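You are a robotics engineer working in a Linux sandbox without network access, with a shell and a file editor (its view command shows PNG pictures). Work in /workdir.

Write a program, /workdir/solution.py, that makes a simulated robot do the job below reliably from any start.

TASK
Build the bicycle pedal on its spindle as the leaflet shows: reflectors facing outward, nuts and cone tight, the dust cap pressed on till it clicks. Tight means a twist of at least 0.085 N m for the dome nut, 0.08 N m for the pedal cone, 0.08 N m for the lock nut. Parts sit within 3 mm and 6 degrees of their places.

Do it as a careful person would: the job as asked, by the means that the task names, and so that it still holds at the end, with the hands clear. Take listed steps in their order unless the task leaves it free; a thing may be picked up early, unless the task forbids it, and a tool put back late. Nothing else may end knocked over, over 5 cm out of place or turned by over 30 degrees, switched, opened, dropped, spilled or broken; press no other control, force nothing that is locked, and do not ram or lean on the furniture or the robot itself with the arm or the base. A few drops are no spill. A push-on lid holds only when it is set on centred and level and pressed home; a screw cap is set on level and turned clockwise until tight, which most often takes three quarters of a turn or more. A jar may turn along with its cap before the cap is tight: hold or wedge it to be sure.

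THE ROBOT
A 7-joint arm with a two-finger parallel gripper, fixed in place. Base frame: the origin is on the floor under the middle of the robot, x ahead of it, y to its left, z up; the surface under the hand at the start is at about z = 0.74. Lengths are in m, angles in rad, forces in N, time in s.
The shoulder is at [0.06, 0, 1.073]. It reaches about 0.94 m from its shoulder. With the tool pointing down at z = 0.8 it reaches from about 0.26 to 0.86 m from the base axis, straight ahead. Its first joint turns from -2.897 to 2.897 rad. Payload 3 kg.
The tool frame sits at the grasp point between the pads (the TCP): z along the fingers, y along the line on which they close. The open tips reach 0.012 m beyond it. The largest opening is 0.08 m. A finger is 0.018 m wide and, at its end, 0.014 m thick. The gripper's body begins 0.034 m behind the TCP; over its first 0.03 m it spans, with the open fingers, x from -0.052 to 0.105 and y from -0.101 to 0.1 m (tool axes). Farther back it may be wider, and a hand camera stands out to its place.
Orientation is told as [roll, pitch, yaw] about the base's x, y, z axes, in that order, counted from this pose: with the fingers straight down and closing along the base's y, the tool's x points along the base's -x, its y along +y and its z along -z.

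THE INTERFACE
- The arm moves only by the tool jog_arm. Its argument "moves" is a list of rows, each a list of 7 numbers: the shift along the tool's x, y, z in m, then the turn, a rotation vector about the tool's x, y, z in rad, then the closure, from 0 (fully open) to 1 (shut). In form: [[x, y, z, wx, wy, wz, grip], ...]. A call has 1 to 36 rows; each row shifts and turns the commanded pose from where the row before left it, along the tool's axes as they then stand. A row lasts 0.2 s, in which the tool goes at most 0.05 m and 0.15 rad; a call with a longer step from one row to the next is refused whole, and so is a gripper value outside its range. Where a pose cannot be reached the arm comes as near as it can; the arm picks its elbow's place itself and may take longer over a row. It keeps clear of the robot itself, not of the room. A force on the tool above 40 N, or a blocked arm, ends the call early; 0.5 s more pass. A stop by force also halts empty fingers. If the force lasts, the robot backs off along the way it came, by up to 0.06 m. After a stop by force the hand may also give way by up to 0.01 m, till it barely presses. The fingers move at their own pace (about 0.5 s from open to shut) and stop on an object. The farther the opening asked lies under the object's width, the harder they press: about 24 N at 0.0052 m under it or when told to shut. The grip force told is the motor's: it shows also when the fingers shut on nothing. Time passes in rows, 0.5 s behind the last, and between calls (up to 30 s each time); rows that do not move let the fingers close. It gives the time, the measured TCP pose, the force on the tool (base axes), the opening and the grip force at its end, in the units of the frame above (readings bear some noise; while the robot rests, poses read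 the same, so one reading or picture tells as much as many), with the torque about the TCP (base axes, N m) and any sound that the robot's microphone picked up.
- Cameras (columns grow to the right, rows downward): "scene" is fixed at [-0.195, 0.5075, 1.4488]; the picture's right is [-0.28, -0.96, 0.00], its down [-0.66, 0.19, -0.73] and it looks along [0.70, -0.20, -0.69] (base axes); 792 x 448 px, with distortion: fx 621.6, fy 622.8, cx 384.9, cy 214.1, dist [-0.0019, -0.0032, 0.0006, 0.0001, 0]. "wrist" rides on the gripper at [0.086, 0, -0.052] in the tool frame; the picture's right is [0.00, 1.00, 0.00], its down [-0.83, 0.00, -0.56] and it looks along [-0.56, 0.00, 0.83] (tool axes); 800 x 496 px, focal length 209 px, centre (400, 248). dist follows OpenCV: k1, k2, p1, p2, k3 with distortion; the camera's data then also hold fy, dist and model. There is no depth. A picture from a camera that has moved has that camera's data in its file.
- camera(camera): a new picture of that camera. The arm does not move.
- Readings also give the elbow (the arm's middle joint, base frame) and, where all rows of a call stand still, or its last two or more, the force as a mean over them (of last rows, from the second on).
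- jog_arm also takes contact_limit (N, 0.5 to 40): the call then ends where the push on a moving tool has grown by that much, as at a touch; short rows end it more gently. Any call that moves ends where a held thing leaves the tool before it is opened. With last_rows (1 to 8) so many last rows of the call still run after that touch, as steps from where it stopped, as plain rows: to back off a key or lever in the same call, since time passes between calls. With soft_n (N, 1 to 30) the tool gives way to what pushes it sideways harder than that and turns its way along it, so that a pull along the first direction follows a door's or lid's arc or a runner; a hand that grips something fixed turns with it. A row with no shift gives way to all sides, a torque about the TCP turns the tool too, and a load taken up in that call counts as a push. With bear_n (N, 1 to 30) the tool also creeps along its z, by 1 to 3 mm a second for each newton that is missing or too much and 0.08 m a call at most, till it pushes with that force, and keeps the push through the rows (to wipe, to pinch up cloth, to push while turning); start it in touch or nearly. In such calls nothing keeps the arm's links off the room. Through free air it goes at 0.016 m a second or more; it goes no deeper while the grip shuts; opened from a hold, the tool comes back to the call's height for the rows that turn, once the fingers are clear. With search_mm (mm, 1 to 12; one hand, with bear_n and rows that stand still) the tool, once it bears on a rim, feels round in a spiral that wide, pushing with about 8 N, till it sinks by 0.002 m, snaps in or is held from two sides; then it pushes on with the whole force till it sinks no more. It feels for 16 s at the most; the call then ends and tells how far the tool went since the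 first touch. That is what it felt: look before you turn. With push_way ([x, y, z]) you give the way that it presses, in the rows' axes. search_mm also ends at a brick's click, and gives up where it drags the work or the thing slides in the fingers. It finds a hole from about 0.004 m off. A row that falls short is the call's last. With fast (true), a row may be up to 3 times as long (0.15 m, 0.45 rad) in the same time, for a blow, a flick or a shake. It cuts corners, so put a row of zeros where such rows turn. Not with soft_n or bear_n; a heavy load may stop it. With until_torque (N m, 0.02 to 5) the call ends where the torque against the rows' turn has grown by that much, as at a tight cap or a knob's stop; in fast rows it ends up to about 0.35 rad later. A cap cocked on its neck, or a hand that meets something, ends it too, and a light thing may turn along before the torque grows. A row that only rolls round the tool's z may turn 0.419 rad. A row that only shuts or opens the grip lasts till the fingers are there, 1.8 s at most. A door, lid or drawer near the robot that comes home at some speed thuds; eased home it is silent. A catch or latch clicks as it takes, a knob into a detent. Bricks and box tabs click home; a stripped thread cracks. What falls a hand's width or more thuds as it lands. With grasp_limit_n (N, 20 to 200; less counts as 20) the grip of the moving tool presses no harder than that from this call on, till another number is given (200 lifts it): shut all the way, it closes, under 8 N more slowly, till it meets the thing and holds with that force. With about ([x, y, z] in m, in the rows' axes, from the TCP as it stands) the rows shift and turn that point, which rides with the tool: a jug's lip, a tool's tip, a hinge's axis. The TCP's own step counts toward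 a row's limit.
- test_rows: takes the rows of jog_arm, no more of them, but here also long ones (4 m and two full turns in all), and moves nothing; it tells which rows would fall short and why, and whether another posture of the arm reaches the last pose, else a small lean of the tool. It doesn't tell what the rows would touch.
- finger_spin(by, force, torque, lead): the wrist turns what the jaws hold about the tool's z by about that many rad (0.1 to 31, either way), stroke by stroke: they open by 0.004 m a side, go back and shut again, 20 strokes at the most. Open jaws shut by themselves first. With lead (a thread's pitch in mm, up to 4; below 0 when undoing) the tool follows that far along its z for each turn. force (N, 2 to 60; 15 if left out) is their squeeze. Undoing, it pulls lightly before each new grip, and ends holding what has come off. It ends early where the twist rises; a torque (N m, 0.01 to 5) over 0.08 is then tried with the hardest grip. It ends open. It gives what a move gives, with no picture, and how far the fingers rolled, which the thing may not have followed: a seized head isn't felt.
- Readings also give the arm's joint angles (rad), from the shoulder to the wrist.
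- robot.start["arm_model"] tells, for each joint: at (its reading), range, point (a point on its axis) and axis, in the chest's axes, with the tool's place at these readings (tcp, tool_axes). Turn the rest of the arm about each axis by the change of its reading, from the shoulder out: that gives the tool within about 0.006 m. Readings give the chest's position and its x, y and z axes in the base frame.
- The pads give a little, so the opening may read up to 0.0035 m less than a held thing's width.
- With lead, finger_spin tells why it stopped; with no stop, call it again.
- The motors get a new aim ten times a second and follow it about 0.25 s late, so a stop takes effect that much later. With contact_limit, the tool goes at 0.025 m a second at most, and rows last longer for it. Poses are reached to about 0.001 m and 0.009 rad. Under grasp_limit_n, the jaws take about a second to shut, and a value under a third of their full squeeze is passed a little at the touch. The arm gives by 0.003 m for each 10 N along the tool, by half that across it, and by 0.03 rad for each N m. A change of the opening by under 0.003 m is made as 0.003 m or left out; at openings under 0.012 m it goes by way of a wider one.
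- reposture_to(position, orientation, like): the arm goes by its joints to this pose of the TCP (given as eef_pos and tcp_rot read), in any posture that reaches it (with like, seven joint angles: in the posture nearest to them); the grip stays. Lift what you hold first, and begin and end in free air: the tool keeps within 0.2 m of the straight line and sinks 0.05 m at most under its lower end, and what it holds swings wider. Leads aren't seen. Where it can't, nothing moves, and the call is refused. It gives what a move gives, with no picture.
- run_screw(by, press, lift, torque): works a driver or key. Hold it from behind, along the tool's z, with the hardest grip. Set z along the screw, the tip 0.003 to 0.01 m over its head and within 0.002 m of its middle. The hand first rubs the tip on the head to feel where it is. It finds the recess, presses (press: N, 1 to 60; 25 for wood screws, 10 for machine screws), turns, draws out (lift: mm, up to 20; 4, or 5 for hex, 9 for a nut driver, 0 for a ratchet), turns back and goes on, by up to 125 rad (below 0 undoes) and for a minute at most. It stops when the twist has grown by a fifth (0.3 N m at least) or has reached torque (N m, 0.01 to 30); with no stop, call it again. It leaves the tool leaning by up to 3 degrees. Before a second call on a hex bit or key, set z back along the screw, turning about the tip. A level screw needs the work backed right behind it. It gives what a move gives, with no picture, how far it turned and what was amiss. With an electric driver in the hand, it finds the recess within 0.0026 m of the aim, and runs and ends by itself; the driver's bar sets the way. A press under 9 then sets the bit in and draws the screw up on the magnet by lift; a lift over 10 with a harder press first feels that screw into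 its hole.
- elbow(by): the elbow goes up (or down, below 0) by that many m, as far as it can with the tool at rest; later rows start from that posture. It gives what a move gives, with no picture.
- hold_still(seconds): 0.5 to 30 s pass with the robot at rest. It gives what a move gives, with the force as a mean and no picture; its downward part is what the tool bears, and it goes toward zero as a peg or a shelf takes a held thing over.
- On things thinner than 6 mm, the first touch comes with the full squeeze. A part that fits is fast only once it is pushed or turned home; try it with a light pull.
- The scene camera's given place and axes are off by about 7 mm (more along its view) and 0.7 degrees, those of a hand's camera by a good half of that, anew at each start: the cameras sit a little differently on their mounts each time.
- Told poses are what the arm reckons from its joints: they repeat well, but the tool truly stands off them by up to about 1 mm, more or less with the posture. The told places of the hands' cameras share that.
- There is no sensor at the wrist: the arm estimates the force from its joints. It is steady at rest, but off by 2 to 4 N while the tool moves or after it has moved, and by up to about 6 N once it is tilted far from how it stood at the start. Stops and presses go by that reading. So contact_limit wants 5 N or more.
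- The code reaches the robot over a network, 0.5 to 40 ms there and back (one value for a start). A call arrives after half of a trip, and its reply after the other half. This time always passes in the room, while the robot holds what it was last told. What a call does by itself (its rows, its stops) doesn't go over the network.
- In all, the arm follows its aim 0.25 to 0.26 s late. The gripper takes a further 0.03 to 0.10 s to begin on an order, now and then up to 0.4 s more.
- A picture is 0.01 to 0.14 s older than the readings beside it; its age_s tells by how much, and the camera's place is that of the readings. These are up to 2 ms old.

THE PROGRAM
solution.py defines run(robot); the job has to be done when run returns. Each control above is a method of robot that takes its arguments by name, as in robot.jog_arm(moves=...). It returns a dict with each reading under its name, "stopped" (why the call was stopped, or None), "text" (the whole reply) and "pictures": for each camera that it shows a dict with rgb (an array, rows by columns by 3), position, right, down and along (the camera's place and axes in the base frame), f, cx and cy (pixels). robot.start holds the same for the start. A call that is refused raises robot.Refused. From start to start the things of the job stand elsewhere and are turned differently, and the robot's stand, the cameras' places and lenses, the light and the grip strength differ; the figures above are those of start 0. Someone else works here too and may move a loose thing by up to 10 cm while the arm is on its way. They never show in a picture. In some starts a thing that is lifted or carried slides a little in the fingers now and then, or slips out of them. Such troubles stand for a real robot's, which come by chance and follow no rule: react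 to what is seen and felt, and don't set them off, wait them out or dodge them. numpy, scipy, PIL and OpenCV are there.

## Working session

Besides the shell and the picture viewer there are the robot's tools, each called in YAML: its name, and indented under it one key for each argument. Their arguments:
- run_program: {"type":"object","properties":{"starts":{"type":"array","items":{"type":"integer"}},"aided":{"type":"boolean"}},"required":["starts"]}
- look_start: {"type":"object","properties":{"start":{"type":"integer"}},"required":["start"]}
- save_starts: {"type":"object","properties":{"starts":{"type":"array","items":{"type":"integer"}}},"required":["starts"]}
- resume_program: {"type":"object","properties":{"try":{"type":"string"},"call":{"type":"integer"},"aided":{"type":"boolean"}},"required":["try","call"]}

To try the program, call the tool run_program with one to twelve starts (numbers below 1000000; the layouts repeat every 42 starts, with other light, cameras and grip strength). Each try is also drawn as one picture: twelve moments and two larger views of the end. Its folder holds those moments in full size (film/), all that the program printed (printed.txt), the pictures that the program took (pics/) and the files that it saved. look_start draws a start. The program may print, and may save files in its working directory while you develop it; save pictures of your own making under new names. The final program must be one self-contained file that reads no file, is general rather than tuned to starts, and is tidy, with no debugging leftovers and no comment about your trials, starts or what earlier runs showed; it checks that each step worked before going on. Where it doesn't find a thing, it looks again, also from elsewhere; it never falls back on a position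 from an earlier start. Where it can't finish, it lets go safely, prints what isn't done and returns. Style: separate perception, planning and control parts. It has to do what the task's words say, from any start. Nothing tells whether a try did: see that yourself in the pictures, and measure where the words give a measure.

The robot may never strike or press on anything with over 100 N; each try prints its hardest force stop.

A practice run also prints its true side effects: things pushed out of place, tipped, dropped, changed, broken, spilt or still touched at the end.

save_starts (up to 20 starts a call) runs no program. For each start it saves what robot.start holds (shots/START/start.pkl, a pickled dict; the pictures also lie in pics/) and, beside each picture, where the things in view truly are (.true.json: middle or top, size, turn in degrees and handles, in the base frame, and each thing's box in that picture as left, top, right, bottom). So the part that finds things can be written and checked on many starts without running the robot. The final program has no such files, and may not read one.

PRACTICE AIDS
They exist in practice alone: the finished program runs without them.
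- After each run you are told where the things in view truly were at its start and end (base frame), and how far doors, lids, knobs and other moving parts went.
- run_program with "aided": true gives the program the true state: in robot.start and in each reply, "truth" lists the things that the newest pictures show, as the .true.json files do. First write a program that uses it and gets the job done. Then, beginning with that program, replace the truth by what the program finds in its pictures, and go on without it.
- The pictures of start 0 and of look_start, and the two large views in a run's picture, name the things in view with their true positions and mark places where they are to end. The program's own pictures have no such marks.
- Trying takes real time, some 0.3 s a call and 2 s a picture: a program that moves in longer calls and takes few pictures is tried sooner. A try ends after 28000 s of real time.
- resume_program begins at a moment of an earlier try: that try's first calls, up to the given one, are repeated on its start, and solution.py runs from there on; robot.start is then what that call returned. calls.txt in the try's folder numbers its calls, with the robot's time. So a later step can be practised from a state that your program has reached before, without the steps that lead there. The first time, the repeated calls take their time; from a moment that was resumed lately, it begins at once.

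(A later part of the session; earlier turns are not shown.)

```bash
cd /workdir; cat src/d_planning.py
```

```text
# ======================================================================================
# Planning
# ======================================================================================

UPPER_ARM, FOREARM, HAND_LENGTH, WRIST_OFFSET = 326.6, 392.8, 207.0, 88.0
TWIST_RANGE, LEAST_BEND, MOST_LEAN = (-2.0, 3.55), -0.25, 1.0
SPARE_GAP = 14.0
MARGIN = 18.0
LOOKOUT_Z, CEILING = 1065.0, 1135.0


def outward_of(tool):
    """The direction away from the shoulder and across the fingers, in the tool frame."""
    way = (tool[:3, 3] - SHOULDER) @ tool[:3, :2]
    return way / norm(way)


def wrist_of(tool):
    return carry(tool, [*(-WRIST_OFFSET * outward_of(tool)), -HAND_LENGTH])


def reach_left(tool):
    return UPPER_ARM + FOREARM - norm(wrist_of(tool) - SHOULDER)


def forearm_of(wrist):
    """The direction from the wrist to the elbow, with the elbow up."""
    span = min(norm(SHOULDER - wrist), UPPER_ARM + FOREARM)
    way = (SHOULDER - wrist) / norm(SHOULDER - wrist)
    up = np.array([0, 0, 1]) - way[2] * way
    cosine = (FOREARM ** 2 - UPPER_ARM ** 2 + span ** 2) / (2 * span * FOREARM)
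    return cosine * way + np.sqrt(max(1 - cosine ** 2, 0)) * up / norm(up)


def reachable(tool, spare=4.0):
    x, y = outward_of(tool)
    twists = twist_of(tool), twist_of(tool) + wrap(np.arctan2(-y, -x) - twist_of(tool))
    forearm = -forearm_of(wrist_of(tool)) @ tool[:3, :3]
    return (reach_left(tool) >= spare and norm(tool[:2, 3]) > 290
            and np.arctan2(forearm[:2] @ [x, y], forearm[2]) > LEAST_BEND
            and TWIST_RANGE[0] <= min(twists) and max(twists) <= TWIST_RANGE[1])


def drawn_in(tool, spare=8.0):
    """The pose, brought toward the shoulder as far as the arm's length demands."""
    inward = upright(0, 0, 0, bearing_of(tool[:3, 3]))[:3, 0] * -2
    while reach_left(tool) < spare:
        tool = shift(*inward) @ tool
    return tool


def arm_balls(tool):
    """Centres and radii of balls that fill the wrist and the forearm, whose motor and bar lie on the left."""
    wrist, outward = wrist_of(tool), tool[:3, :2] @ outward_of(tool)
    left, back = np.cross(outward, tool[:3, 2]), forearm_of(wrist)
    balls = [(carry(tool, [0, 0, -z]), 48) for z in (125, 160, 200, 245)]
    balls += [(wrist + 44 * outward, 50), (wrist, 50), (wrist + 42 * left, 54), (wrist + 84 * left, 54)]
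    balls += [(wrist + 80 * left + along * back, 42) for along in (45, 85, 125, 165)]
    balls += [(wrist + along * back, 62) for along in (200, 245, 290, 340, 390)]
    return tuple(map(np.array, zip(*balls)))


def gap_between(shape, pose, other, other_pose):
    apart = norm(carry(pose, shape.middle) - carry(other_pose, other.middle)) - shape.radius - other.radius
    if apart > 25:
        return apart
    relative = inv(other_pose) @ pose
    return min(other.distance(carry(relative, shape.skeleton)).min(),
               shape.distance(carry(inv(relative), other.skeleton)).min())


def clearances(tool, gap, obstacles, load=()):
    """How far the hand's body and the arm stay from the table, and the hand, arm and load from each obstacle.

    The very fingertips are left out, as they have to come near whatever a part rests on.
    """
    bodies = [(hand_shape(round(gap), TIP - 3), tool), (CAMERA_HOUSING, tool), (WRIST_HANDLE, tool)]
    bodies += [(shape, tool @ hold) for shape, hold in load]
    centres, radii = arm_balls(tool)
    found = [min(carry(tool, HAND_BODY)[:, 2].min(), (centres[:, 2] - radii).min()) - TABLE_Z]
    for shape, pose in obstacles:
        links = (shape.distance(carry(inv(pose), centres)) - radii).min()
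        found.append(min(links, *(gap_between(*body, shape, pose) for body in bodies)))
    return np.array(found)


def crowding(distances, wanted=15.0):
    """A cost that grows as obstacles come nearer than wanted, and steeply once they touch."""
    return np.sum((1 - distances / wanted).clip(min=0) ** 2) + 10 * np.sum((2.5 - distances).clip(min=0))


def ranked(options, extra_cost, limit):
    """(cost, option) pairs under a limit, the cheapest first, once extra_cost, which is slow to find, is added."""
    heap = [(cost, index, False, option) for index, (cost, option) in enumerate(options)]
    heapify(heap)
    while heap and heap[0][0] < limit:
        cost, index, complete, option = heappop(heap)
        if complete:
            yield cost, option
        else:
            heappush(heap, (cost + extra_cost(option), index, True, option))


def twist_cost(tool):
    return 0.3 * ((twist_of(tool) - TWIST_MIDDLE) / TWIST_SPAN) ** 4


def lean_cost(lean):
    return abs(lean) + 2 * lean ** 2


def between(start, goal, share):
    swivel = swivel_between(start, goal)
    spin = rotvec(inv(start) @ turn(z=-swivel) @ goal)
    return nudged(start, share * np.r_[(goal - start)[:3, 3], 0, 0, swivel]) @ turn(*(share * spin))


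def path_length(start, goal, stride, sweep):
    """Into how many steps of at most stride and sweep the way between two poses divides."""
    swivel = swivel_between(start, goal)
    spin = norm(rotvec(inv(start) @ turn(z=-swivel) @ goal))
    return max(1, int(np.ceil(max(norm((goal - start)[:3, 3]) / stride, (abs(swivel) + spin) / sweep) - 1e-6)))


def route(start, goal, gap, obstacles, load=()):
    """Waypoints across and down to the goal. A load is kept low, so that it cannot fall far, till it has to climb."""
    def waypoint(share, height):
        tool = between(start, goal, share)
        return drawn_in(shift(z=height - tool[2, 3]) @ tool, min(4, reach_left(start), reach_left(goal)))

    def clear_height(share, least):
        options = []
        for height in np.arange(least, max(least + 1, CEILING), 15):
            tool = waypoint(share, height)
            over_table = [lowest(shape, tool @ hold) - TABLE_Z - MARGIN for shape, hold in load]
            options.append((height, min(*clearances(tool, gap, obstacles, load), *over_table, MARGIN)))
            if options[-1][1] == MARGIN:
                break
        return best_of(options)[0]

    heights = [max(start[2, 3], TABLE_Z + 66) if load else max(start[2, 3], goal[2, 3], TABLE_Z + 110)]
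    shares = np.linspace(0, 1, 1 + path_length(start, shift(z=(start - goal)[2, 3]) @ goal, 20, 0.2))
    for share in shares:
        heights.append(clear_height(share, heights[-1]))
    heights = [*heights[2:], max(heights[-1], goal[2, 3])]     # each climb is made one waypoint early
    tools = [waypoint(share, height) for share, height in zip(shares, heights)]
    corners = [tool for before, tool, after in zip(tools, tools[1:], tools[2:])
               if norm((before + after - 2 * tool)[:3, 3]) > 1 or reach_left(tool) < 6]
    return [tools[0], *corners, tools[-1], goal]


def way_out(tool, gap, obstacles, load):
    """Waypoints that draw a load out from under whatever overhangs it; none if it can be lifted straight up."""
    def is_covered(tool):
        points = carry(tool @ hold, shape.skeleton)
        return any(other.hides(carry(inv(at), points), carry(inv(at), tool[:3, 3] + [0, 0, 1e5]), 3).any()
                   for other, at in obstacles if lowest(other, at) > top - 3)

    def cost(way):
        tools = [between(*way, share) for share in (0, 0.5, 1)] + [shift(z=25) @ way[1]]
        return sum(crowding(clearances(tool, gap, obstacles, load)) for tool in tools) + norm(way[1] - tool) / 20

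    (shape, hold), = load
    top = highest(shape, tool @ hold)
    ways = ([shift(z=rise) @ tool, shift(*step, rise) @ tool]
            for rise, size in product((4, 8, 13), (15, 30, 50)) for step in polygon(size, 12) if is_covered(tool))
    return min((way for way in ways if reachable(way[1]) and not is_covered(way[1])), key=cost, default=[])


def tipped_outward(tool, angle):
    """The pose with the fingertips swung away from the shoulder, about the TCP."""
    bearing = bearing_of(tool[:3, 3])
    return nudged(tool, np.r_[0, 0, 0, angle * np.sin(bearing), -angle * np.cos(bearing), 0])


def within_reach(place, heading):
    """The pose, fingers down, that comes nearest to a place."""
    return drawn_in(tool_pose(place * np.r_[[max(1, 330 / norm(place[:2]))] * 2, 1], heading))


def lookout(place, aside=0.0):
    """A pose high over everything, from which a place and its surroundings are seen."""
    bearing = bearing_of(place)
    return within_reach(carry(upright(*place[:2], LOOKOUT_Z, bearing), [-60, aside, 0]), bearing)


def viewpoints(place, twist, gap, obstacles):
    """Free poses with that twist that point at a place on the table, the closest first."""
    aimed = tool_pose(on_table(place), bearing_of(place) + twist)
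    for distance, lean in product((130, 190, 260), (0, 0.15, 0.3, 0.45, 0.6, -0.3)):
        tool = tipped_outward(aimed, lean) @ shift(z=-distance)
        if reachable(tool, 15) and norm(tool[:2, 3]) > 350 and clearances(tool, gap, obstacles).min() > 22:
            yield tool


@dataclass
class Grasp:
    tool: np.ndarray
    width: float
    spare: float = SPARE_GAP

    @property
    def gap(self):
        return min(self.width + self.spare, OPEN)


def fingertips(tool, gap):
    return carry(tool, [[x, side * (gap / 2 + y), TIP] for side in SIDES for x in (-9, 0, 9) for y in (-3, 5, 14)])


class Room:
    """What there is round the hand: the table, evidence of where it is bare, obstacles, and grasps that failed."""

    def __init__(self, table, evidence, obstacles, failed=()):
        self.table, self.evidence, self.obstacles, self.failed = table, evidence, obstacles, failed
        self.overhanging = [thing for thing in obstacles if lowest(*thing) > TABLE_Z + 37]

    def ground(self, points):
        return on_ground(points, self.obstacles)

    def cost(self, grasp):
        """Of bringing the hand straight down to a grasp."""
        tool, tips = grasp.tool, fingertips(grasp.tool, grasp.gap)
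        below = self.ground(tips)
        if clearances(tool, grasp.gap, ())[0] < 0 or any(tips[:, 2] < below[:, 2] - 1):
            return np.inf
        low = tips[:, 2].min() < TABLE_Z + 15
        unknown = low * np.mean((1 - self.evidence.ever("table", below[None])[0]) * (below[:, 2] == TABLE_Z))
        sight = carry(tool, [*PAD[[9, 95, 99]], CAMERA_MOUNT[:3, 3]])
        hidden = sum(shape.hides(*np.split(carry(inv(pose), sight), [3]), 3).mean() for shape, pose in self.obstacles)
        tried = sum(norm((tool - other)[:3, 3]) < 8 and norm(rotvec(inv(other) @ tool)) < 0.4 for other in self.failed)
        above = min(clearances(shift(z=rise) @ tool, grasp.gap, self.overhanging).min() for rise in (15, 40))
        return (crowding(clearances(tool, grasp.gap, self.obstacles)) + 10 * max(0, 2.5 - above)
                + 4 * unknown + 2 * hidden + 6 * tried)

    def free_spots(self, near):
        """Bare places away from the table's edge and from things, at three distances from the robot; with costs."""
        points = grid(on_table(SHOULDER), 850, 10)
        bare = 10 * cv2.distanceTransform((self.evidence.ever("table", points) > 0.5).astype(np.uint8), cv2.DIST_L2, 3)
        crowded = np.max([(130 if highest(shape, pose) > TABLE_Z + 30 else 85)
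                          - shape.distance(carry(inv(pose), points + [0, 0, 5])) for shape, pose in self.obstacles], 0)
        cost = (3 * (60 - bare).clip(min=0) + 1.3 * crowded.clip(min=0)
                + (150 + self.table.distance(points)).clip(min=0) + 0.1 * norm(points - near, axis=-1))
        spots = []
        for radius in (480, 590, 690):
            ring = abs(norm(points[..., :2], axis=-1) - radius) < 45
            spots.append((cost[ring].min() / 50, points[ring][cost[ring].argmin()]))
        return [(cost - min(cost for cost, _ in spots), spot) for cost, spot in spots]


def fitting_options(part, pose, floor=TABLE_Z):
    """Grasps of a part that stands in this pose, in holds that suit its fitting; each with its cost."""
    kind = part.kind
    height = max(kind.grip_height, floor + TIP + 0.8 - pose[2, 3])
    for heading in kind.headings if tilt_of(pose) < 0.1 else ():
        straight = pose @ tool_pose((0, 0, height), heading)
        for slant in np.arange(0, kind.slant + 1e-6, 0.017):
            tool = tipped_outward(straight, slant)
            if reachable(tool):
                cost = twist_cost(tool) + 5 * slant + 20 * abs(tool[2, 1]) + part.use_cost(inv(straight) @ pose)
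                yield cost, Grasp(tool, kind.width)
                break


def fitting_grasps(part, room):
    """Those that there is room for, the best first."""
    floor = min(room.ground(part.pose[None, :3, 3])[0, 2], part.pose[2, 3] + 1)
    return (grasp for _, grasp in ranked(fitting_options(part, part.pose, floor), room.cost, 10))


def erecting_grasps(kind, pose):
    """Grasps near a part's top with the jaws level and across its bore, so that leaning the hand rights it."""
    height = kind.shape.skeleton[:, 2].max()
    level = max(height / 2, height - 11)
    point = carry(pose, [0, 0, level if tilt_of(pose) < 2.4 else height - level])
    floor = max(TABLE_Z, lowest(kind.shape, pose) - 10)
    for heading, width in kind.grips:
        across = pose[:3, :3] @ [-np.sin(heading), np.cos(heading), 0]
        for lean in np.radians(np.arange(-55, 51, 5)) if abs(across[2]) < 0.13 else ():
            tool_at_zero = tool_pose((0, 0, 0), np.arctan2(-across[0], across[1]), lean)
            pad = carry(tool_at_zero, PAD)
            z = max(point[2] - pad[:, 2].mean(), floor + 0.8 - pad[:, 2].min())
            touching = pad[abs(pad[:, 2] + z - point[2]) < 3].mean(0)
            for aside in (0, -4, 4):
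                tool = shift(*(point - touching + aside * np.cross(across, [0, 0, 1]))[:2], z) @ tool_at_zero
                yield 0.05 * abs(width - kind.width) + abs(aside) / 4 + lean_cost(lean), Grasp(tool, width)


def grasps_near(aims, kind, pose, room):
    """Those grasps near the aims that would hold a part, each with its cost."""
    shape = kind.shape
    for tool in aims:
        width, aside, cost = pinch(shape, inv(tool) @ pose)
        in_hollow = kind is CAP_KIND and abs(tool[:3, 1] @ pose[:3, 2]) > 0.5      # it would stay on the finger
        for spare in (SPARE_GAP, 6) if 0 < width < 66 and not in_hollow else ():
            tips = fingertips(tool @ shift(y=aside), width + spare)
            raised = shift(z=max(0, (room.ground(tips) - tips)[:, 2].max() + 0.8)) @ tool
            hold = inv(raised) @ pose
            width, aside, cost = pinch(shape, hold)
            grasp = Grasp(raised @ shift(y=aside), width, spare)
            if cost < 9 and gap_between(hand_shape(round(grasp.gap)), grasp.tool, shape, pose) > 1.5:
                astray = [pinch(shape, shift(x, 0, z) @ hold) for x, z in ((-4, 1), (4, 1), (0, 3))]
                marginal = sum(abs(other - width) > min(4, width / 2) or risk > 9 for other, _, risk in astray)
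                slant = lean_cost(lean_of(tool[2, :3])) + 3 * abs(tool[2, 1])
                overhang = norm((carry(pose, shape.middle) - tool[:3, 3])[:2]) / 30
                yield 2 + cost + 3 * marginal + slant + overhang + 1.5 * (spare < SPARE_GAP), grasp


def rescuing_grasps(kind, pose, room):
    """Grasps with level jaws, at the middle of a part or near its ends, however it rests."""
    shape, axis = kind.shape, max(pose[:2, :3].T, key=norm)
    extent = np.ptp(shape.skeleton, axis=0)
    reach = 0.35 * extent * (np.arange(3) == extent.argmax())
    points = carry(pose, [shape.middle + side * reach for side in ((0, *SIDES) if shape.radius > 18 else (0,))])
    aims = (tool_pose(point, np.arctan2(axis[1], axis[0]) + heading, lean) @ shift(z=-3)
            for point, heading, lean in product(points, ALL_ROUND, (0, 0.3, -0.3, 0.6)))
    return grasps_near(aims, kind, pose, room)


def searched_grasps(kind, pose, room, count=6000):
    """Grasps that are found by trying aims all over a part, and then ever closer round the best of them."""
    note(' LAST RESORT', kind.name)  #D
    random, axes = np.random.default_rng(0), [axis for axis in pose[:3, :3].T if abs(axis[2]) < 0.6]
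    aims, best = [], []
    for point, axis in zip(random.choice(carry(pose, kind.shape.skeleton), count), random.choice(axes, count)):
        heading = np.arctan2(-axis[0], axis[1]) + random.choice(ALL_ROUND[::12 if kind.shape.radius > 18 else 1])
        tool = tool_pose(point, heading, random.uniform(-0.85, 0.85)) @ turn(*random.normal(0, 0.12, 3))
        aims.append(tool @ shift(*random.uniform([-8, 0, -9], [8, 0, 0])))
    for spread in (1, 0.7, 0.5, 0.3):
        options = [*grasps_near(filter(reachable, aims), kind, pose, room), *best]
        best = sorted(options, key=lambda option: option[0] + room.cost(option[1]))[:15]
        aims = [grasp.tool @ shift(*random.normal(0, 4 * spread, 3)) @ turn(*random.normal(0, 0.1 * spread, 3))
                for _, grasp in best for _ in range(40)]
    return best


def landing_stances(kind, pose, hold):
    """(cost, lean, height) of the hand to leave a part upright, an overturned one on its side, or any as it was."""
    level, options = lean_of(hold[:3, 2]), [(10, lean_of((pose @ inv(hold))[2, :3]))]
    if abs(hold[1, 2]) < max(0.14, kind.steadiness / 2):
        on_its_head = tilt_of(pose) > 2.4
        level -= np.sign(level or 1) * pi / 2 * on_its_head
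        for short in np.unique(np.array([0, 0.5, 1]) * min(kind.steadiness, 0.3 if on_its_head else abs(level))):
            options.append((2 * short / kind.steadiness, level - np.sign(level) * short))
    for cost, lean in options:
        tool = tool_pose((0, 0, 0), 0, lean)
        foot, tips = lowest(kind.shape, tool @ hold), carry(tool, PAD)[:, 2].min() - 0.5
        if abs(lean) < MOST_LEAN and carry(tool, HAND_BODY)[:, 2].min() > min(foot, tips) + 2:
            yield cost + lean_cost(lean) + max(foot - tips, 0), lean, -min(foot, tips)


def least_landing_cost(kind, pose, grasp):
    return min(landing_stances(kind, pose, inv(grasp.tool) @ pose), default=(np.inf,))[0]


def prospect(part, pose, room):
    """The extra cost of going on with a part from this pose."""
    kind = part.kind
    if tilt_of(pose) < 0.6:
        standing = upright(*on_table(pose[:3, 3]), yaw_of(pose))
        return min((cost for cost, _ in fitting_options(part, standing)), default=np.inf) if kind.period > pi else 0
    options = [(cost + least_landing_cost(kind, pose, grasp), grasp) for cost, grasp in erecting_grasps(kind, pose)]
    ways = ranked(options, lambda grasp: room.cost(grasp) if reachable(grasp.tool, 20) else np.inf, 8)
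    return max(0, next(ways, (10,))[0] - 5)


def landings(part, hold, width, spots, room):
    """(cost, tool pose) pairs that leave a held part at one of the spots, the best first."""
    options, stances = [], landing_stances(part.kind, part.pose, hold)
    for (cost, lean, height), (spot_cost, spot), twist in product(stances, spots, np.arange(12) * pi / 6):
        tool = tool_pose(spot + [0, 0, height], bearing_of(spot) + twist, lean)
        if reachable(tool, 15):
            inward = max(0, -np.cos(twist) * np.sin(lean))
            options.append((cost + spot_cost + twist_cost(tool) + inward, tool))
    return ranked(options, lambda tool: room.cost(Grasp(tool, width)) + prospect(part, tool @ hold, room), 30)


def moving_grasps(part, spots, room, other_grasps=rescuing_grasps):
    """Grasps to bring a part that is too far away, hemmed in or not upright to one of the spots, the best first."""
    def further_cost(grasp):
        ways = landings(part, inv(grasp.tool) @ pose, grasp.width, spots, room)
        return next(ways, (np.inf,))[0] - least_landing_cost(kind, pose, grasp)

    kind, pose = part.kind, part.pose
    options = [(cost + twist_cost(grasp.tool) + least_landing_cost(kind, pose, grasp), grasp)
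               for cost, grasp in chain(erecting_grasps(kind, pose), other_grasps(kind, pose, room))
               if reachable(grasp.tool)]
    free = ranked(options, lambda grasp: room.cost(grasp) + 0.2 * (reach_left(grasp.tool) < 10), 40)
    for batch in iter(lambda: list(islice(free, 8)), []):
        yield from (grasp for _, grasp in ranked(batch, further_cost, 45))


def raking_strokes(part, hold, room):
    """Poses between which the foot of a tread in this hold pushes a part to where the hand can take it."""
    def further_cost(stroke):
        way = (stroke[1] - stroke[0])[:3, 3]
        cost = max(crowding(clearances(shift(*share * way) @ stroke[0], 24, room.obstacles, [(TREAD, hold)]), 10)
                   for share in np.linspace(0, 1, 6))
        pushed = replace(part, pose=shift(*0.9 * way) @ part.pose)
        free = cost < 3 and all(gap_between(shape, pushed.pose, *thing) > 25 for thing in room.obstacles)
        return cost if free and any(moving_grasps(pushed, spots, room)) else np.inf

    shape, options = part.kind.shape, []
    place = on_table(carry(part.pose, shape.middle))
    spots = room.free_spots(place)
    for swerve, lean, face in product(np.arange(-4, 5) * 0.4, np.arange(0.1, 0.7, 0.08), QUARTERS):
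        heading = bearing_of(place) + pi + swerve
        way = carry(turn(z=heading), [1, 0, 0])
        tool = tipped_outward(tool_pose(place, heading + face), lean)
        tool = shift(*(place - (tool @ hold)[:3, 3])[:2], TABLE_Z + 2 - lowest(TREAD, tool @ hold)) @ tool
        while gap_between(TREAD, tool @ hold, shape, part.pose) < 5:
            tool = shift(*-3 * way) @ tool
        stroke = tool, shift(*100 * way) @ tool
        if all(map(reachable, stroke)) and lowest(shape, part.pose) < TABLE_Z + 2:
            options.append((abs(swerve) + lean + twist_cost(tool), stroke))
    return (stroke for _, stroke in ranked(options, further_cost, 8))


def dragging_strokes(part, room):
    """Poses by which the shut fingertips come to a part, bear on its top, and draw it out into the open."""
    def gap(way):
        return min(gap_between(shape, shift(*way) @ part.pose, *thing) for thing in room.obstacles)

    def further_cost(tools):
        passing = (between(*tools[:2], 0.5), tools[1], between(*tools[1:], 0.25), between(*tools[1:], 0.6))
        return max(*(room.cost(Grasp(tool, 0, 0)) for tool in tools[::2]),
                   *(crowding(clearances(tool, 0, room.obstacles)) for tool in passing))

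    shape, options = part.kind.shape, []
    points = carry(part.pose, shape.skeleton)
    top = points[points[:, 2] > points[:, 2].max() - 1].mean(0)
    ways = [np.r_[step, 0] for size in (45, 80, 120) for step in polygon(size, 24)]
    ways = [way for way in ways if room.table.distance(top + way) < -50 and all(
        gap(share * way + [0, 0, 2]) > min(gap([0, 0, 2]), 1) - 1 for share in np.linspace(0, 1, 13))]
    costs = [norm(way) / 60 + max(0, 18 - gap(way - [0, 0, points[:, 2].min() - TABLE_Z])) / 3 for way in ways]
    for heading, lean in product(ALL_ROUND, (0, 0.2, -0.2, 0.45, -0.45, 0.7, 0.9)):
        tool = tool_pose(top, heading, lean) @ shift(-9 * np.sign(lean), 0, -TIP)
        tried = any(norm(tool - other) < 1 for other in room.failed)
        for cost, way in sorted(zip(costs, ways), key=lambda pair: pair[0])[:6]:
            tools = shift(z=5) @ tool @ shift(z=-40), tool, shift(*way) @ tool
            if all(map(reachable, tools)):
                options.append((cost + lean_cost(lean) + twist_cost(tool) + 3 * tried, tools))
    return (tools for _, tools in ranked(options, further_cost, 25))


def hops(kind):
    """Offsets from its seat at which a part is tried, one after the other."""
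    yield np.eye(4)
    for size in (0.7, 1.4, 2.1):
        if kind in (FRAME_KIND, PLATE_KIND):
            yield from (turn(z=side * size * 0.035) for side in SIDES)
        yield from (shift(x, y) for x, y in polygon(size, 4 if size < 1 else 6))
```

```bash
cd /workdir; cat src/f_workshop.py
```

```text
# ======================================================================================
# Finding and fetching parts
# ======================================================================================

class Workshop:
    """Knows where things are, and fetches parts."""

    def __init__(self, arm):
        self.arm = arm
        self.stand = self.tray = self.leaflet = self.table = None
        self.evidence = self.background = None      # the survey's views: whole, and with the kit's parts left out
        self.parts, self.failed_grasps = [], []
        self.held = self.hold = self.taken_with = None

    def fixtures(self):
        things = (STAND, self.stand), (TRAY, self.tray), (LEAFLET, self.leaflet)
        return [(shape, pose) for shape, pose in things if pose is not None]

    def obstacles(self, *but):
        return self.fixtures() + [(part.kind.shape, part.pose) for part in self.parts
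                                  if not part.lost and part not in (self.held, *but)]

    def loose_parts(self, *but):
        return [part for part in self.parts if not (part.fitted or part.lost or part in (self.held, *but))]

    def screens(self, part):
        """The things that may hide a part from the camera."""
        at = self.arm.aim if part is self.held else part.pose
        return [(shape, pose) for shape, pose in self.obstacles(part) if norm((pose - at)[:2, 3]) < 130 + shape.radius]

    def room(self, *but):
        return Room(self.table, self.evidence, self.obstacles(*but), self.failed_grasps)

    def load(self):
        return [(self.held.kind.shape, self.hold)] if self.held else []

    def travel(self, goal):
        self.arm.go(*route(self.arm.aim, goal, self.arm.gap, self.obstacles(), self.load()))
        if self.has_dropped():
            raise Dropped
        self.arm.raise_elbow()

    def look_from(self, tool):
        self.travel(tool)
        view = self.arm.look()
        view.hand += [(shape, view.tool @ hold) for shape, hold in self.load()]
        return view

    def look_at(self, place, twists):
        """Close views of a place, one for each twist with which the arm gets there."""
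        arm, views = self.arm, []
        for twist in twists:
            for tool in islice(viewpoints(place, twist, arm.gap, self.obstacles()), 4):
                if arm.can_reach(*route(arm.aim, tool, arm.gap, self.obstacles())):
                    views.append(self.look_from(tool))
                    break
        return views

    def rise(self, height):
        self.arm.go(drawn_in(shift(z=max(0, height - self.arm.aim[2, 3])) @ self.arm.aim, 4), stride=15)

    # ---- Finding ----

    def first_views(self):
        """The pictures at the start, then ones from a sweep high over the tables."""
        pictures = self.arm.robot.start["pictures"]
        yield View(pictures["scene"])
        yield View(pictures["wrist"], self.arm.mount, self.arm.gap)
        first = bearing_of(self.arm.aim[:3, 3])
        for bearing in (*np.arange(first, 1.9, 0.5), *np.arange(1.5, -1.9, -0.5)):
            self.arm.go(lookout(carry(upright(*SHOULDER, bearing), [520, 0, 0])))
            yield self.arm.look()

    def find_fixtures(self):
        """Finds the tray, the stand and the leaflet; returns the views from above that showed them."""
        self.rise(LOOKOUT_Z)
        for view in self.first_views():
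            work = find_work(Evidence([view]), SHOULDER, 900)
            if work:
                tray, stand = work
                near = np.sign(wrap(bearing_of(self.arm.aim[:3, 3]) - bearing_of(stand[:3, 3]))) or 1
                views = [self.look_from(lookout(stand[:3, 3], 130 * side)) for side in (near, -near)]
                evidence = Evidence(views)
                work = find_work(evidence, tray[:3, 3], 150)
                if work:
                    self.tray, self.stand = work
                    self.leaflet = find_leaflet(evidence, self.stand)
                    return views
        raise Unfinished("the stand and the tray of the pedal's kit were not found")

    def beside_stand(self, side):
        place = self.stand[:3, 3] + carry(turn(z=yaw_of(self.leaflet)), [270 * side, -20, 190])
        return within_reach(place, bearing_of(place))

    def survey(self):
        """Looks at the stand from all round, which also shows how the hand camera sits, and finds the parts."""
        far = self.find_fixtures()
        side = np.sign(wrap(bearing_of(self.arm.aim[:3, 3]) - bearing_of(self.stand[:3, 3]))) or 1
        far.append(self.look_from(self.beside_stand(side)))
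        place = self.stand[:3, 3] + [0, 0, 170]
        near = [self.look_from(drawn_in(tool_pose(place, bearing_of(place) + twist) @ shift(x=-15)))
                for twist in np.radians([-100, -45, 10, 65, 120, 180])]
        far.append(self.look_from(self.beside_stand(-side)))
        self.stand, self.arm.mount, score = calibrate(refined(Evidence(near), STAND_PATTERN, self.stand), near, far)
        note('stand', ps(self.stand), 'cal %.2f' % score, (inv(CAMERA_MOUNT) @ self.arm.mount)[:3, 3].round(1))  #D
        if score < 0.6 * SHARP:
            raise Setback("the pictures of the stand do not agree")
        for view in near + far:
            view.clarity = self.arm.clarity = min(1, score / SHARP)
        self.evidence = Evidence(near + far)
        self.leaflet = refined(self.evidence, LEAFLET_PATTERN, self.leaflet)
        self.tray = fit_pose(TRAY, refined(self.evidence, TRAY_PATTERN, self.tray), near + far, ON_TABLE, COARSE)
        note('tray', ps(self.tray), 'leaflet', ps(self.leaflet))  #D
        self.parts = [Part(kind, self.tray @ place, place, stowed=True) for kind, place in TRAY_PLACES]
        self.parts += [Part(kind, self.stand, lost=True) for kind in LOOSE_KINDS]
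        self.table = table_top(self.evidence, self.stand[:3, 3])
        for _ in range(2):      # the parts that are found first may hide others in some of the views
            find_parts(near + far, self.parts, self.stand[:3, 3], self.table, self.obstacles())
        self.background = Evidence(near + far, self.obstacles()[3:])

    def follow_tray(self, views):
        """Follows the tray if it has been moved, with the parts that are still in it."""
        before, self.tray = self.tray, follow_tray(self.tray, views)
        for part in self.parts:
            if part.stowed and (part.lost or self.tray is not before):
                pose, score = settle(part.kind, [self.tray @ part.place], views, self.screens(part))
                note(' tray', ps(self.tray), part.kind.name, part.lost, '%.2f' % score)  #D
                if score > SEEN or not part.lost:
                    part.pose, part.lost = pose if score > SEEN else self.tray @ part.place, False

    def check_neighbours(self, views, place):
        """A falling part may knock others. Returns the loose parts round a place that are no longer where they were."""
        near = [part for part in self.loose_parts() if not part.stowed and norm(part.pose[:2, 3] - place[:2]) < 130]
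        for part in near:
            pose, score = settle(part.kind, [part.pose], views, self.screens(part))
            note(' neighbour', part.kind.name, 'moved %.1f %.2f' % (norm((pose - part.pose)[:3, 3]), score))  #D
            part.pose, part.lost = pose if score > SEEN else part.pose, 0 < score <= SEEN
        return [part for part in near if part.lost]

    def leads(self, part, views, centre, radius):
        """Places where the colour of a lost part shows anew, and the evidence for them."""
        steel = part.kind.colour == "steel"     # which does not show against the end plate
        evidence = Evidence(views, [thing for thing in self.obstacles()[2:] if steel or not is_ground(*thing)])
        ground = self.room().ground(grid(centre, radius, 3))
        return fresh_patches(evidence, self.background, part.kind, ground, self.table), evidence

    def sighting(self, part, views, place):
        """The pose that a lost part most likely has, near a place or back in the tray, and the merit of that."""
        seeds, evidence = self.leads(part, views, place, 130)
        options = list(stray_sightings(evidence, self.background, part.kind, seeds[:8], self.table, self.obstacles()))
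        if part.place is not None:
            options.append(stowed_sighting(part, self.tray, views, self.obstacles()))
        return best_of(options)

    def tours(self):
        """Ever more views for the search: none, two from high up, then those of two rounds lower down."""
        around = carry(upright(*self.stand[:3, 3], yaw_of(self.leaflet)),
                       [[0, -170, 0], [-220, -170, 0], [-220, 40, 0], [220, 40, 0], [220, -170, 0]])
        yield []
        yield [self.look_from(lookout(self.stand[:3, 3], 130 * side)) for side in SIDES]
        for places, twist in ((around, 0.3), (around[::-1], 2.4)):
            yield [view for place in places for view in self.look_at(place, [twist])]

    def locate(self, part):
        """Searches for a lost part: where it was last known, then ever farther afield. Returns whether it is found."""
        views, visited, knocked, best = [], [], [], (None, 0.0)
        for tour in self.tours():
            views += tour
            places = list(self.leads(part, views, self.stand[:3, 3], 480)[0][:4]) if tour else [part.pose[:3, 3]]
            while places and best[1] < CERTAIN:
                place = on_table(places.pop(0))
                if any(norm(place - other) < 60 for other in visited):
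                    continue
                visited.append(place)
                views += self.look_at(place, (0, 1.6, pi)) or [self.look_from(lookout(place))]
                self.follow_tray(views[-3:])
                if not part.lost:
                    return True
                knocked += [(other, views[-3:]) for other in self.check_neighbours(views[-3:], place)]
                pose, merit = self.sighting(part, views[-3:], place)
                note(' SIGHTING', part.kind.name, place.round(), pose is not None and ps(pose), '%.2f' % merit)  #D
                middle = on_table(carry(pose, part.kind.shape.middle)) if merit > LIKELY else place
                if all(norm(middle - other) >= 60 for other in visited):
                    places.insert(0, middle)
                else:
                    best = best_of([best, (pose, merit)])
            if best[1] > (CONVINCING if tour else CERTAIN):
                break
        else:
            find_parts(views, [part], self.stand[:3, 3], self.table, self.obstacles())
        self.accept(part, *best)
        for other, near in knocked:
            self.accept(other, *self.sighting(other, near, other.pose[:3, 3]))
        return not part.lost

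    def accept(self, part, pose, merit):
        if part.lost and merit > LIKELY:
            part.pose, part.lost = pose, False
            part.stowed = part.place is not None and norm((pose - self.tray @ part.place)[:3, 3]) < 3
            note(' accept', part.kind.name, ps(pose), '%.2f' % merit)  #D

    def confirm(self, part, views):
        """Checks that a part is where it was thought to be, and takes its pose anew.

        A faint match counts for more each time that a search has led back to the same spot.
        """
        guesses = [part.pose] if part.stowed else lookalikes(part.kind, part.pose)
        pose, score = settle(part.kind, guesses, views, self.screens(part))
        note(' confirm', part.kind.name, ps(pose), 'moved %.1f' % norm((pose - part.pose)[:3, 3]), '%.2f' % score)  #D
        doubts = sum(norm(place - part.pose[:3, 3]) < 8 for place in part.missed_at)
        if score < SEEN * max(0.5, 1 - 0.15 * doubts):
            part.lost, part.missed_at = True, (*part.missed_at, part.pose[:3, 3])
            raise Setback(f"the {part.kind.name} is not where it was")
        part.pose = pose

    # ---- Fetching ----

    def pick(self, part, plan):
        """Takes a part with the grasp that plan() gives, planning anew if the part turns out to rest otherwise."""
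        def as_expected(distance, angle):
            change = inv(expected) @ part.pose
            return norm(change[:3, 3]) < distance and norm(rotvec(change)) < angle

        arm, views = self.arm, []
        for distance in (1.5, 3, 5, 5):
            grasp, expected = plan(), part.pose
            if (not views or norm(rotvec(inv(arm.aim) @ grasp.tool)) > 0.3 or norm((arm.aim - grasp.tool)[:2, 3]) > 25
                    or abs(arm.gap - grasp.gap) > 3):
                self.rise(TABLE_Z + 110)
                arm.jaws(grasp.gap)
                views.append(self.look_from(drawn_in(shift(z=max(45, TABLE_Z + 110 - grasp.tool[2, 3])) @ grasp.tool)))
                self.confirm(part, views)
            if as_expected(distance, distance / 30):
                arm.go(drawn_in(shift(z=26) @ part.pose @ inv(expected) @ grasp.tool, 4))
                views.append(arm.look())
                self.confirm(part, views)
                if as_expected(distance + 3, 0.2):
                    tool = part.pose @ inv(expected) @ grasp.tool
                    return self.grip(part, replace(grasp, tool=shift(z=max(0, (grasp.tool - tool)[2, 3])) @ tool))
        raise Setback(f"the pictures of the {part.kind.name} do not agree")

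    def grip(self, part, grasp):
        """Lowers the open hand from over a part, closes it, looks how it holds the part, and lifts that."""
        arm, kind = self.arm, part.kind
        self.failed_grasps.append(grasp.tool)
        arm.reach_down(grasp.tool)
        arm.jaws(0)
        if not max(0.7 * min(kind.width, grasp.width) - 1, 1) < arm.gap < grasp.width + 3:
            part.lost = True
            raise Setback(f"the jaws closed to {arm.gap:.1f} mm on the {kind.name}")
        self.failed_grasps = []
        view = arm.look()
        tag(kind.name + ' gripped')  #D
        self.hold = hold_at_rest(kind, part.pose, view, self.screens(part))
        self.held, self.taken_with, part.stowed = part, Grasp(view.tool, arm.gap), False
        note(' took', kind.name, 'gap %.1f' % arm.gap, 'lean %.0f twist %.0f' % (np.degrees(lean_of(arm.aim[2, :3])), np.degrees(twist_of(arm.aim))), 'hold', ps(POINTING_DOWN @ self.hold))  #D
        for tool in way_out(arm.aim, arm.gap, self.obstacles(), self.load()):
            note(' WAY OUT', (tool - arm.aim)[:3, 3].round())  #D
            arm.move(tool, stride=4, contact_limit=9)
        self.rise(arm.aim[2, 3] + 25)

    def has_dropped(self):
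        return self.held and self.arm.gap < 0.4 * self.taken_with.width

    def check_hold(self):
        """Looks at how the part hangs in the fingers."""
        if self.has_dropped():
            raise Dropped
        self.hold = hold_in_flight(self.held.kind, self.hold, self.arm.look(), self.screens(self.held))

    def release(self, opening=10):
        part, self.held = self.held, None
        part.pose = self.arm.measured @ self.hold
        self.arm.jaws(self.arm.gap + opening)

    def landing(self, part, hold, width, spots, *via):
        """The best pose in which the arm can set a part down, coming by way of some others; or None."""
        room, start = self.room(part), (self.arm.aim, *via)[-1]
        for _, tool in islice(landings(part, hold, width, spots, room), 12):
            way = route(start, drawn_in(shift(z=15) @ tool, 4), width, room.obstacles, [(part.kind.shape, hold)])
            if self.arm.can_reach(*via, *way, tool):
                return tool
        return None

    def put_down(self):
        """Leaves the held part on the table, upright or one step nearer to that; failing this, where it was taken."""
        arm, part = self.arm, self.held
        tool = self.landing(part, self.hold, arm.gap, self.room().free_spots(part.pose[:3, 3]))
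        tool = self.taken_with.tool if tool is None else tool
        self.travel(drawn_in(shift(z=15) @ tool, 4))
        for _ in range(2):
            arm.move(shift(z=-0.5) @ tool, stride=1.5, contact_limit=6)
        self.release()
        self.rise(TABLE_Z + 120)
        note(' put down', part.kind.name, ps(part.pose), 'lean %.0f' % np.degrees(lean_of(arm.aim[2, :3])))  #D
        if tool is self.taken_with.tool:
            return
        if tilt_of(part.pose) < part.kind.steadiness + 0.1:
            part.pose = upright(*on_table(part.pose[:3, 3]), yaw_of(part.pose))
            part.lost = part.kind is REFLECTOR_KIND     # it topples easily, which a single view does not show
        else:
            flat = laid_flat(part.kind, part.pose, ())
            part.pose, part.lost = flat, norm(rotvec(inv(flat) @ part.pose)) > 0.4

    def bring_closer(self, part, others=rescuing_grasps):
        """Moves a part to a free spot within easy reach."""
        def plan():
            spots = self.room(part).free_spots(part.pose[:3, 3])
            for grasp in islice(moving_grasps(part, spots, self.room(part), others), 25):
                way = route(self.arm.aim, drawn_in(shift(z=60) @ grasp.tool), grasp.gap, self.obstacles())
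                if self.arm.can_reach(*way, grasp.tool) and self.landing(
                        part, inv(grasp.tool) @ part.pose, grasp.width, spots, *way) is not None:
                    return grasp
            raise NoGrasp(f"there is no way to take the {part.kind.name}")

        self.pick(part, plan)
        self.put_down()

    def make_room(self, part):
        """Moves aside the loose part that is most in the way of taking another."""
        loose = self.loose_parts(part)
        room, things = self.room(part, *loose), [(other.kind.shape, other.pose) for other in loose]
        grasp = next(moving_grasps(part, room.free_spots(part.pose[:3, 3]), room), None)
        gaps = clearances(grasp.tool, grasp.gap, things)[1:] if grasp else ()
        if min(gaps, default=np.inf) > 10:
            raise NoGrasp(f"there is no way to take the {part.kind.name}")
        note(' MAKE ROOM', loose[gaps.argmin()].kind.name, gaps.min())  #D
        self.bring_closer(loose[gaps.argmin()])

    def rake(self, part):
        """Pushes a part that is beyond the hand's reach along the table, with a tread as the rake."""
        def plan():
            for grasp in fitting_grasps(tread, self.room(tread)):
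                if any(raking_strokes(part, inv(grasp.tool) @ tread.pose, self.room(part, tread))):
                    return grasp
            raise NoGrasp(f"the {part.kind.name} is out of reach")

        arm = self.arm
        treads = [other for other in self.loose_parts(part) if other.kind is TREAD_KIND]
        if not treads:
            raise NoGrasp(f"the {part.kind.name} is out of reach")
        tread = min(treads, key=lambda tread: norm(tread.pose[:2, 3]))
        self.pick(tread, plan)
        for start, end in islice(raking_strokes(part, self.hold, self.room(part)), 1):
            note(' RAKE', ps(start), ps(end))  #D
            self.travel(drawn_in(shift(z=30) @ start, 4))
            self.check_hold()
            arm.reach_down(start)
            part.pose, part.lost = shift(*(end - start)[:3, 3]) @ part.pose, True
            arm.move(end, stride=4, contact_limit=9)
            self.rise(arm.aim[2, 3] + 40)
        self.put_down()

    def drag(self, part):
        """Draws a part out of a corner, with the shut fingertips bearing on it."""
        arm = self.arm
        for above, start, end in islice(dragging_strokes(part, self.room(part)), 12):
            if arm.can_reach(*route(arm.aim, above, 0, self.obstacles()), start, end):
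                note(' DRAG', ps(start), (end - start)[:3, 3].round())  #D
                self.rise(TABLE_Z + 110)
                arm.jaws(0)
                self.travel(above)
                part.lost, self.failed_grasps = True, [start]
                arm.move(shift(z=4) @ start, stride=4, contact_limit=9)
                arm.move(shift(z=-4) @ start, shift(z=-4) @ start, stride=1.5, contact_limit=6)
                start, way = shift(z=-1.5) @ arm.aim, shift(*(end - start)[:3, 3])
                arm.move(start, start, sync=False)
                arm.move(way @ start, way @ start, stride=3, contact_limit=15)
                part.pose = way @ part.pose
                return self.rise(arm.aim[2, 3] + 40)
        raise NoGrasp(f"there is no way to take the {part.kind.name}")

    def make_accessible(self, part):
        """Does something about a part that cannot be taken for fitting as it rests."""
        remedies = self.bring_closer, self.make_room, self.rake, partial(self.bring_closer, others=searched_grasps)
        for remedy in (self.drag, *remedies) if len(self.failed_grasps) > 2 else (*remedies, self.drag):
            with suppress(NoGrasp):
                return remedy(part)
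        raise NoGrasp(f"there is no way to take the {part.kind.name}")

    def fetch(self, part):
        """Ends with the part in the fingers, in a hold that suits its fitting."""
        def plan():
            grasp = next(fitting_grasps(part, self.room(part)), None)
            if grasp is None or len(self.failed_grasps) > 2:
                raise NoGrasp(f"the {part.kind.name} cannot be taken as it rests")
            return grasp

        if self.held:
            self.put_down()
        for _ in range(7):
            if part.lost and not self.locate(part):
                raise Unfinished(f"the {part.kind.name} is nowhere to be seen")
            try:
                return self.pick(part, plan)
            except NoGrasp:
                self.make_accessible(part)
        raise Setback(f"the {part.kind.name} does not come to rest upright")

    def clear_the_way(self):
        """Brings closer those parts that are out of reach, or that the growing pedal would hem in."""
        def attempt(part):
            if self.held:
                self.put_down()
            room = Room(self.table, self.evidence, [*self.fixtures(), (WHOLE_PEDAL, self.stand)])
            with suppress(NoGrasp):
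                for _ in range(4):
                    if (not part.lost or self.locate(part)) and not any(fitting_grasps(part, room)):
                        self.make_accessible(part)

        for part in self.parts:
            if part.place is None:
                self.persist(lambda: attempt(part))

    # ---- Mending ----

    def persist(self, action, attempts=10):
        """Repeats an action until it goes through, drawing the hand back after each setback."""
        for _ in range(attempts):
            try:
                return action()
            except Setback as setback:
                print(f"Setback: {setback}.")
                note('SETBACK', setback, self.arm.aim[:3, 3].round())  #D
                self.draw_back()
        raise Unfinished("there were too many setbacks")

    def draw_back(self):
        """Lifts the hand clear, and takes note if it has lost what it held."""
        for _ in range(2):
            with suppress(Setback):
                if self.has_dropped():
                    self.held.pose, self.held.lost, self.held = self.arm.measured @ self.hold, True, None
                if not self.held and self.arm.closure == 1:
                    self.arm.jaws(self.arm.gap + 10)
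                return self.rise(max(TABLE_Z + 170, self.arm.aim[2, 3] + 20))

    def withdraw(self):
        """Leaves what the hand holds on the table, and lifts the hand clear of everything."""
        def attempt():
            if self.held:
                self.put_down()
            self.rise(LOOKOUT_Z)

        with suppress(Exception):
            self.persist(attempt, 3)
```

```bash
cd /workdir; cat tmp/dry.py; cat tmp/dry2.py; cat src/a_kit.py
```

```text
# planner-only dry run over the 42 layouts. usage: dry.py srcdir layouts
import sys
SRC=sys.argv[1] if len(sys.argv)>1 and sys.argv[1].startswith('src') else 'src'
exec(open('/workdir/tmp/lib.py').read().replace('/workdir/src/','/workdir/'+SRC+'/'))
def inject(*a): pass
NAME={'pedal frame':FRAME_KIND,'rubber tread':TREAD_KIND,'dome nut':DOME_KIND,'pedal cone':CONE_KIND,'lock nut':LOCK_NUT_KIND,'dust cap':CAP_KIND}
W=pickle.load(open('/workdir/tmp/worlds42.pkl','rb'))
class Bare:
    def __init__(s,table,things): s.table,s.things=table,things
    def ever(s,c,p): return ((s.table.distance(p*[1,1,0]+[0,0,740])<0)&np.all([sh.distance(carry(inv(at),p*[1,1,0]+[0,0,742]))>0 for sh,at in s.things],0)).astype(float)
class FakeArm:
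    gap=80
    def can_reach(s,*g): return True
    def move(s,*g,**k): s.aim=g[-1]; return True
    go=reach_down=move
    def jaws(s,g): s.gap=g
    def raise_elbow(s): pass
    measured=property(lambda s:s.aim)
class Dry(Workshop):
    def travel(s,goal): s.arm.aim=goal
    def check_hold(s): pass
    def locate(s,part): part.lost=False; return True
    def pick(s,part,plan):
        g=plan(); c=clearances(g.tool,g.gap,s.obstacles(part)); tips=fingertips(g.tool,g.gap)
        s.log.append([part.kind.name,round(float(c.min()),1),round(float((s.room(part).ground(tips)-tips)[:,2].max()),1),round(np.degrees(tilt_of(g.tool@POINTING_DOWN))),None])
        s.held,s.hold,s.taken_with,part.stowed=part,inv(g.tool)@part.pose,g,False; s.arm.aim=shift(z=25)@g.tool; s.arm.gap=g.width
    def put_down(s):
        p=s.held; Workshop.put_down(s); s.log[-1][-1]=round(float(-s.table.distance(on_table(p.pose[:3,3])))); p.lost=False
def dry_shop(n):
    st,lf,tray,poses=W[n]; arm=FakeArm(); arm.aim=lookout(st[:3,3]); s=Dry(arm); s.log=[]
    s.stand,s.leaflet,s.tray=st,lf,tray
    yaw=np.round(yaw_of(lf)/(pi/4))*pi/4; F=upright(0,0,0,yaw); ty=carry(inv(F),tray[:3,3])
    s.table=Shape().solid(rectangle(ty[0]-1000,ty[0]+165,365,1100),0,1480,F)
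    s.parts=[Part(k,tray@p,p,stowed=True) for k,p in TRAY_PLACES]+[Part(NAME[k],p) for k,p in poses]
    s.evidence=Bare(s.table,s.fixtures()+[(TRAY,F@shift(ty[0]-680,520,740))]); return s
def build(s,a,upto=13):
    while a.to_do and len(a.done)<upto:
        step=a.to_do[0]; step.part=a.choose_part(step); s.fetch(step.part)
        seat=a.best_seat(step,s.hold)[0]
        if seat is None: s.log.append(['NOSEAT',0,0,0,0]); seat=a.seat_of(step)
        step.part.pose,step.part.fitted,s.held=seat,True,None; s.arm.aim=shift(z=60)@seat@inv(s.hold); a.done.append(a.to_do.pop(0))
if __name__=='__main__' and sys.argv[0].endswith('dry.py'):
    tot=0; edges=[]
    for n in eval(sys.argv[2]):
        s=dry_shop(n); a=Assembly(s); err=''
        try: s.clear_the_way(); build(s,a)
        except (Setback,Unfinished) as e: err='FAIL '+str(e)
        odd=[tuple(l) for l in s.log if l[-1] is not None and (l[1]<5 or l[-1]<90) or l[1]<3 or l[2]>0]; mv=[l[-1] for l in s.log if l[-1] is not None]; tot+=len(mv); edges+=mv
        print(n,len(mv),*odd,err,flush=True)
    print('moves',tot,'edge',np.percentile(edges,[0,25,50,75]))
# synthetic drops, planner only. usage: dry2.py src seeds
exec(open('/workdir/tmp/dry.py').read())
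import time
def dropped(seed):
    rng=np.random.default_rng(seed); n=int(rng.integers(42)); i=int(rng.integers(13))
    s=dry_shop(n); a=Assembly(s); s.clear_the_way(); build(s,a,i); step=a.to_do[0]; part=step.part=a.choose_part(step); k=part.kind
    obs=s.obstacles(part); u=rng.random(); p0=on_table(part.pose[:3,3]*(1-u)+u*s.stand[:3,3])
    for _ in range(100):
        rest=k.rests[rng.integers(len(k.rests)) if rng.random()<.8 else 0]; yaw=rng.uniform(0,7); d=np.r_[rng.normal(0,40,2),0]; p=p0+np.r_[rng.normal(0,15,2),0]
        def at(q):
            P=upright(*q,yaw)@rest; return shift(z=on_ground(carry(P,[k.shape.middle]),obs)[0,2]-lowest(k.shape,P)+.1)@P
        def free(P): return all(gap_between(k.shape,P,*o)>-.05 for o in obs)
        if not free(at(p)): continue
        for t in range(40):
            if not free(at(p+d/40)): break
            p=p+d/40
        if s.table.distance(p)<-10: break
    part.pose,part.stowed=at(p),False; s.log=[]
    return s,a,part,n,i
if __name__=='__main__' and sys.argv[0].endswith('dry2.py'):
  for seed in eval(sys.argv[2]):
    s,a,part,n,i=dropped(seed); P=part.pose; err=''; NOTES.clear(); t=time.time()
    try: s.fetch(part)
    except (Setback,Unfinished) as e: err='FAIL '+str(e)
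    print(seed,'L%d step%d'%(n,i),part.kind.name,'stand',carry(inv(s.stand)@P,part.kind.shape.middle).round(),'tray',carry(inv(s.tray)@P,part.kind.shape.middle)[:2].round(),'tilt %.0f'%np.degrees(tilt_of(P)),[l[1] for l in s.log],[x.split()[0] for x in NOTES if x.split()[0] in('LAST','MAKE','RAKE','DRAG')],'%.0fs'%(time.time()-t),err,flush=True)


def resting(shape, *turns):
    """The poses of a shape that is turned in each of these ways and set on the ground."""
    poses = []
    for pose in turns:
        points = carry(pose, shape.skeleton)
        poses.append(shift(*-carry(pose, [0, 0, shape.middle[2]])[:2], -points[:, 2].min()) @ pose)
    return (np.eye(4), *poses)


def lying(*spins, tip=pi / 2):
    return [turn(y=tip) @ turn(z=spin) for spin in spins]


def hollow_end(inner, outer):
    """Pairs of points on the foot of a round part: one in its hollow, one on the rim."""
    return np.stack([np.c_[polygon(radius, 12), np.zeros(12)] for radius in (inner, outer)], 1)


def tread_slot():
    """Pairs of points on a tread: one in the mouth of its slot, one on the face beside that."""
    front = [[[15, 2.5 * side, z], [15, 8.8 * side, z]] for side in SIDES for z in (15, 30, 45, 61, 63, 65)]
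    return np.array(front + [[[9.7, y, 68], [5, y, 68]] for y in (-7, -5, -3, 3, 5, 7)])


def reflector_flanges():
    """Pairs of points on a reflector's front: one on a flange, which looks darker, and one on the lens beside it."""
    return np.array([[[1.4, 6.5 * side, z], [4.8, 2.5 * side, z]] for side in SIDES for z in range(18, 47, 7)])


ALL_ROUND, QUARTERS = tuple(np.arange(24) * pi / 12), tuple(np.arange(4) * pi / 2)


@dataclass(frozen=True, eq=False)
class Kind:
    """A kind of part, and how the hand holds it. Headings are the hand's, counted from the part's x."""
    name: str
    shape: Shape
    colour: str
    period: float               # turn about its bore after which it looks the same; 0 if it is round
    bore: float                 # radius of the hole or hollow in its top
    width: float                # between the jaws
    grip_height: float          # of the TCP over its foot, when it is fitted
    headings: tuple             # with which it can be fitted
    rests: tuple                # ways in which it can rest on the table, upright first
    slant: float = 0.0          # how far the hand may lean when it is fitted
    steadiness: float = 0.03    # tilt from which it rights itself when it is let go
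    spare_grips: tuple = ()     # headings and widths with which it can be moved, but not fitted
    two_ended: bool = False     # it looks much the same upside down, but has to be fitted the right way up
    reversible: bool = False    # it looks just the same upside down
    hollows: np.ndarray = ()    # pairs of points whose contrast tells its ends and sides apart

    @property
    def grips(self):
        return [(heading, self.width) for heading in self.headings] + list(self.spare_grips)

    @property
    def tall(self):
        return self.grip_height > 40


RACE_KIND = Kind("ball race", RACE, "pale brass", 0, 5, 18.6, 12.3, ALL_ROUND, resting(RACE), slant=0.15,
                 reversible=True)
FRAME_KIND = Kind("frame", FRAME, "steel", pi, 10, 24, 80, tuple(np.radians([-15, 15, 165, 195])),
                  resting(FRAME, *lying(pi / 2 - 0.09, pi / 2 + 0.09, tip=1.614), turn(y=pi)), steadiness=0.08,
                  spare_grips=(*((heading + pi / 4, 24) for heading in QUARTERS), (pi / 2, 61), (-pi / 2, 61)))
TREAD_KIND = Kind("tread", TREAD, "black", 2 * pi, 0, 24, 70, (pi, 0), resting(TREAD, *lying(0)), steadiness=0.08,
                  spare_grips=tuple((a, 24 * abs(np.cos(a)) + 27 * abs(np.sin(a))) for a in ALL_ROUND),
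                  two_ended=True, hollows=tread_slot())
REFLECTOR_KIND = Kind("reflector", REFLECTOR, "orange", 2 * pi, 0, 15.8, 59, (pi, 0),
                      resting(REFLECTOR, *lying(0, pi / 2)), slant=0.1, spare_grips=((pi / 2, 6.2), (-pi / 2, 6.2)),
                      reversible=True, hollows=reflector_flanges())
PLATE_KIND = Kind("end plate", PLATE, "steel", pi, 13, 31, 8, (0, pi), resting(PLATE), slant=0.1, reversible=True)
DOME_KIND = Kind("dome nut", DOME, "brass", 0, 0, 14, 12.8, ALL_ROUND, resting(DOME, *lying(0)), steadiness=0.35,
                 two_ended=True)
CONE_KIND = Kind("cone", CONE, "dark steel", 0, 0, 20, 12.8, ALL_ROUND, resting(CONE, *lying(0)), steadiness=0.35,
                 two_ended=True)
LOCK_NUT_KIND = Kind("lock nut", LOCK_NUT, "steel", pi / 3, 4.8, 14, 12.8, ALL_ROUND[::4],
                     resting(LOCK_NUT, *lying(pi / 6)), steadiness=0.5, reversible=True,
                     spare_grips=tuple((a, 16) for a in ALL_ROUND))
CAP_KIND = Kind("dust cap", CAP, "black", 0, 0, 30, 32, ALL_ROUND, resting(CAP, *lying(0)), steadiness=0.3,
                two_ended=True, hollows=hollow_end(9, 13.5))

LOOSE_KINDS = (FRAME_KIND, TREAD_KIND, TREAD_KIND, CAP_KIND, CONE_KIND, DOME_KIND, DOME_KIND, LOCK_NUT_KIND)
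TRAY_PLACES = ((RACE_KIND, upright(91.5, 1.5, 20)), (RACE_KIND, upright(84.5, 64.5, 20)),
               (REFLECTOR_KIND, upright(13, 64.5, 10)), (REFLECTOR_KIND, upright(-33, 64.5, 10, pi)),
               (PLATE_KIND, upright(0, 0, 22)))


@dataclass(eq=False)
class Part:
    kind: Kind
    pose: np.ndarray                        # as last known
    place: np.ndarray = None                # where it comes in the tray, if it does
    stowed: bool = False                    # it is at that place
    lost: bool = False
    fitted: bool = False
    missed_at: tuple = ()                   # places where it was looked for in vain
    use_cost: Callable = lambda hold: 0     # how ill a hold suits its fitting
```

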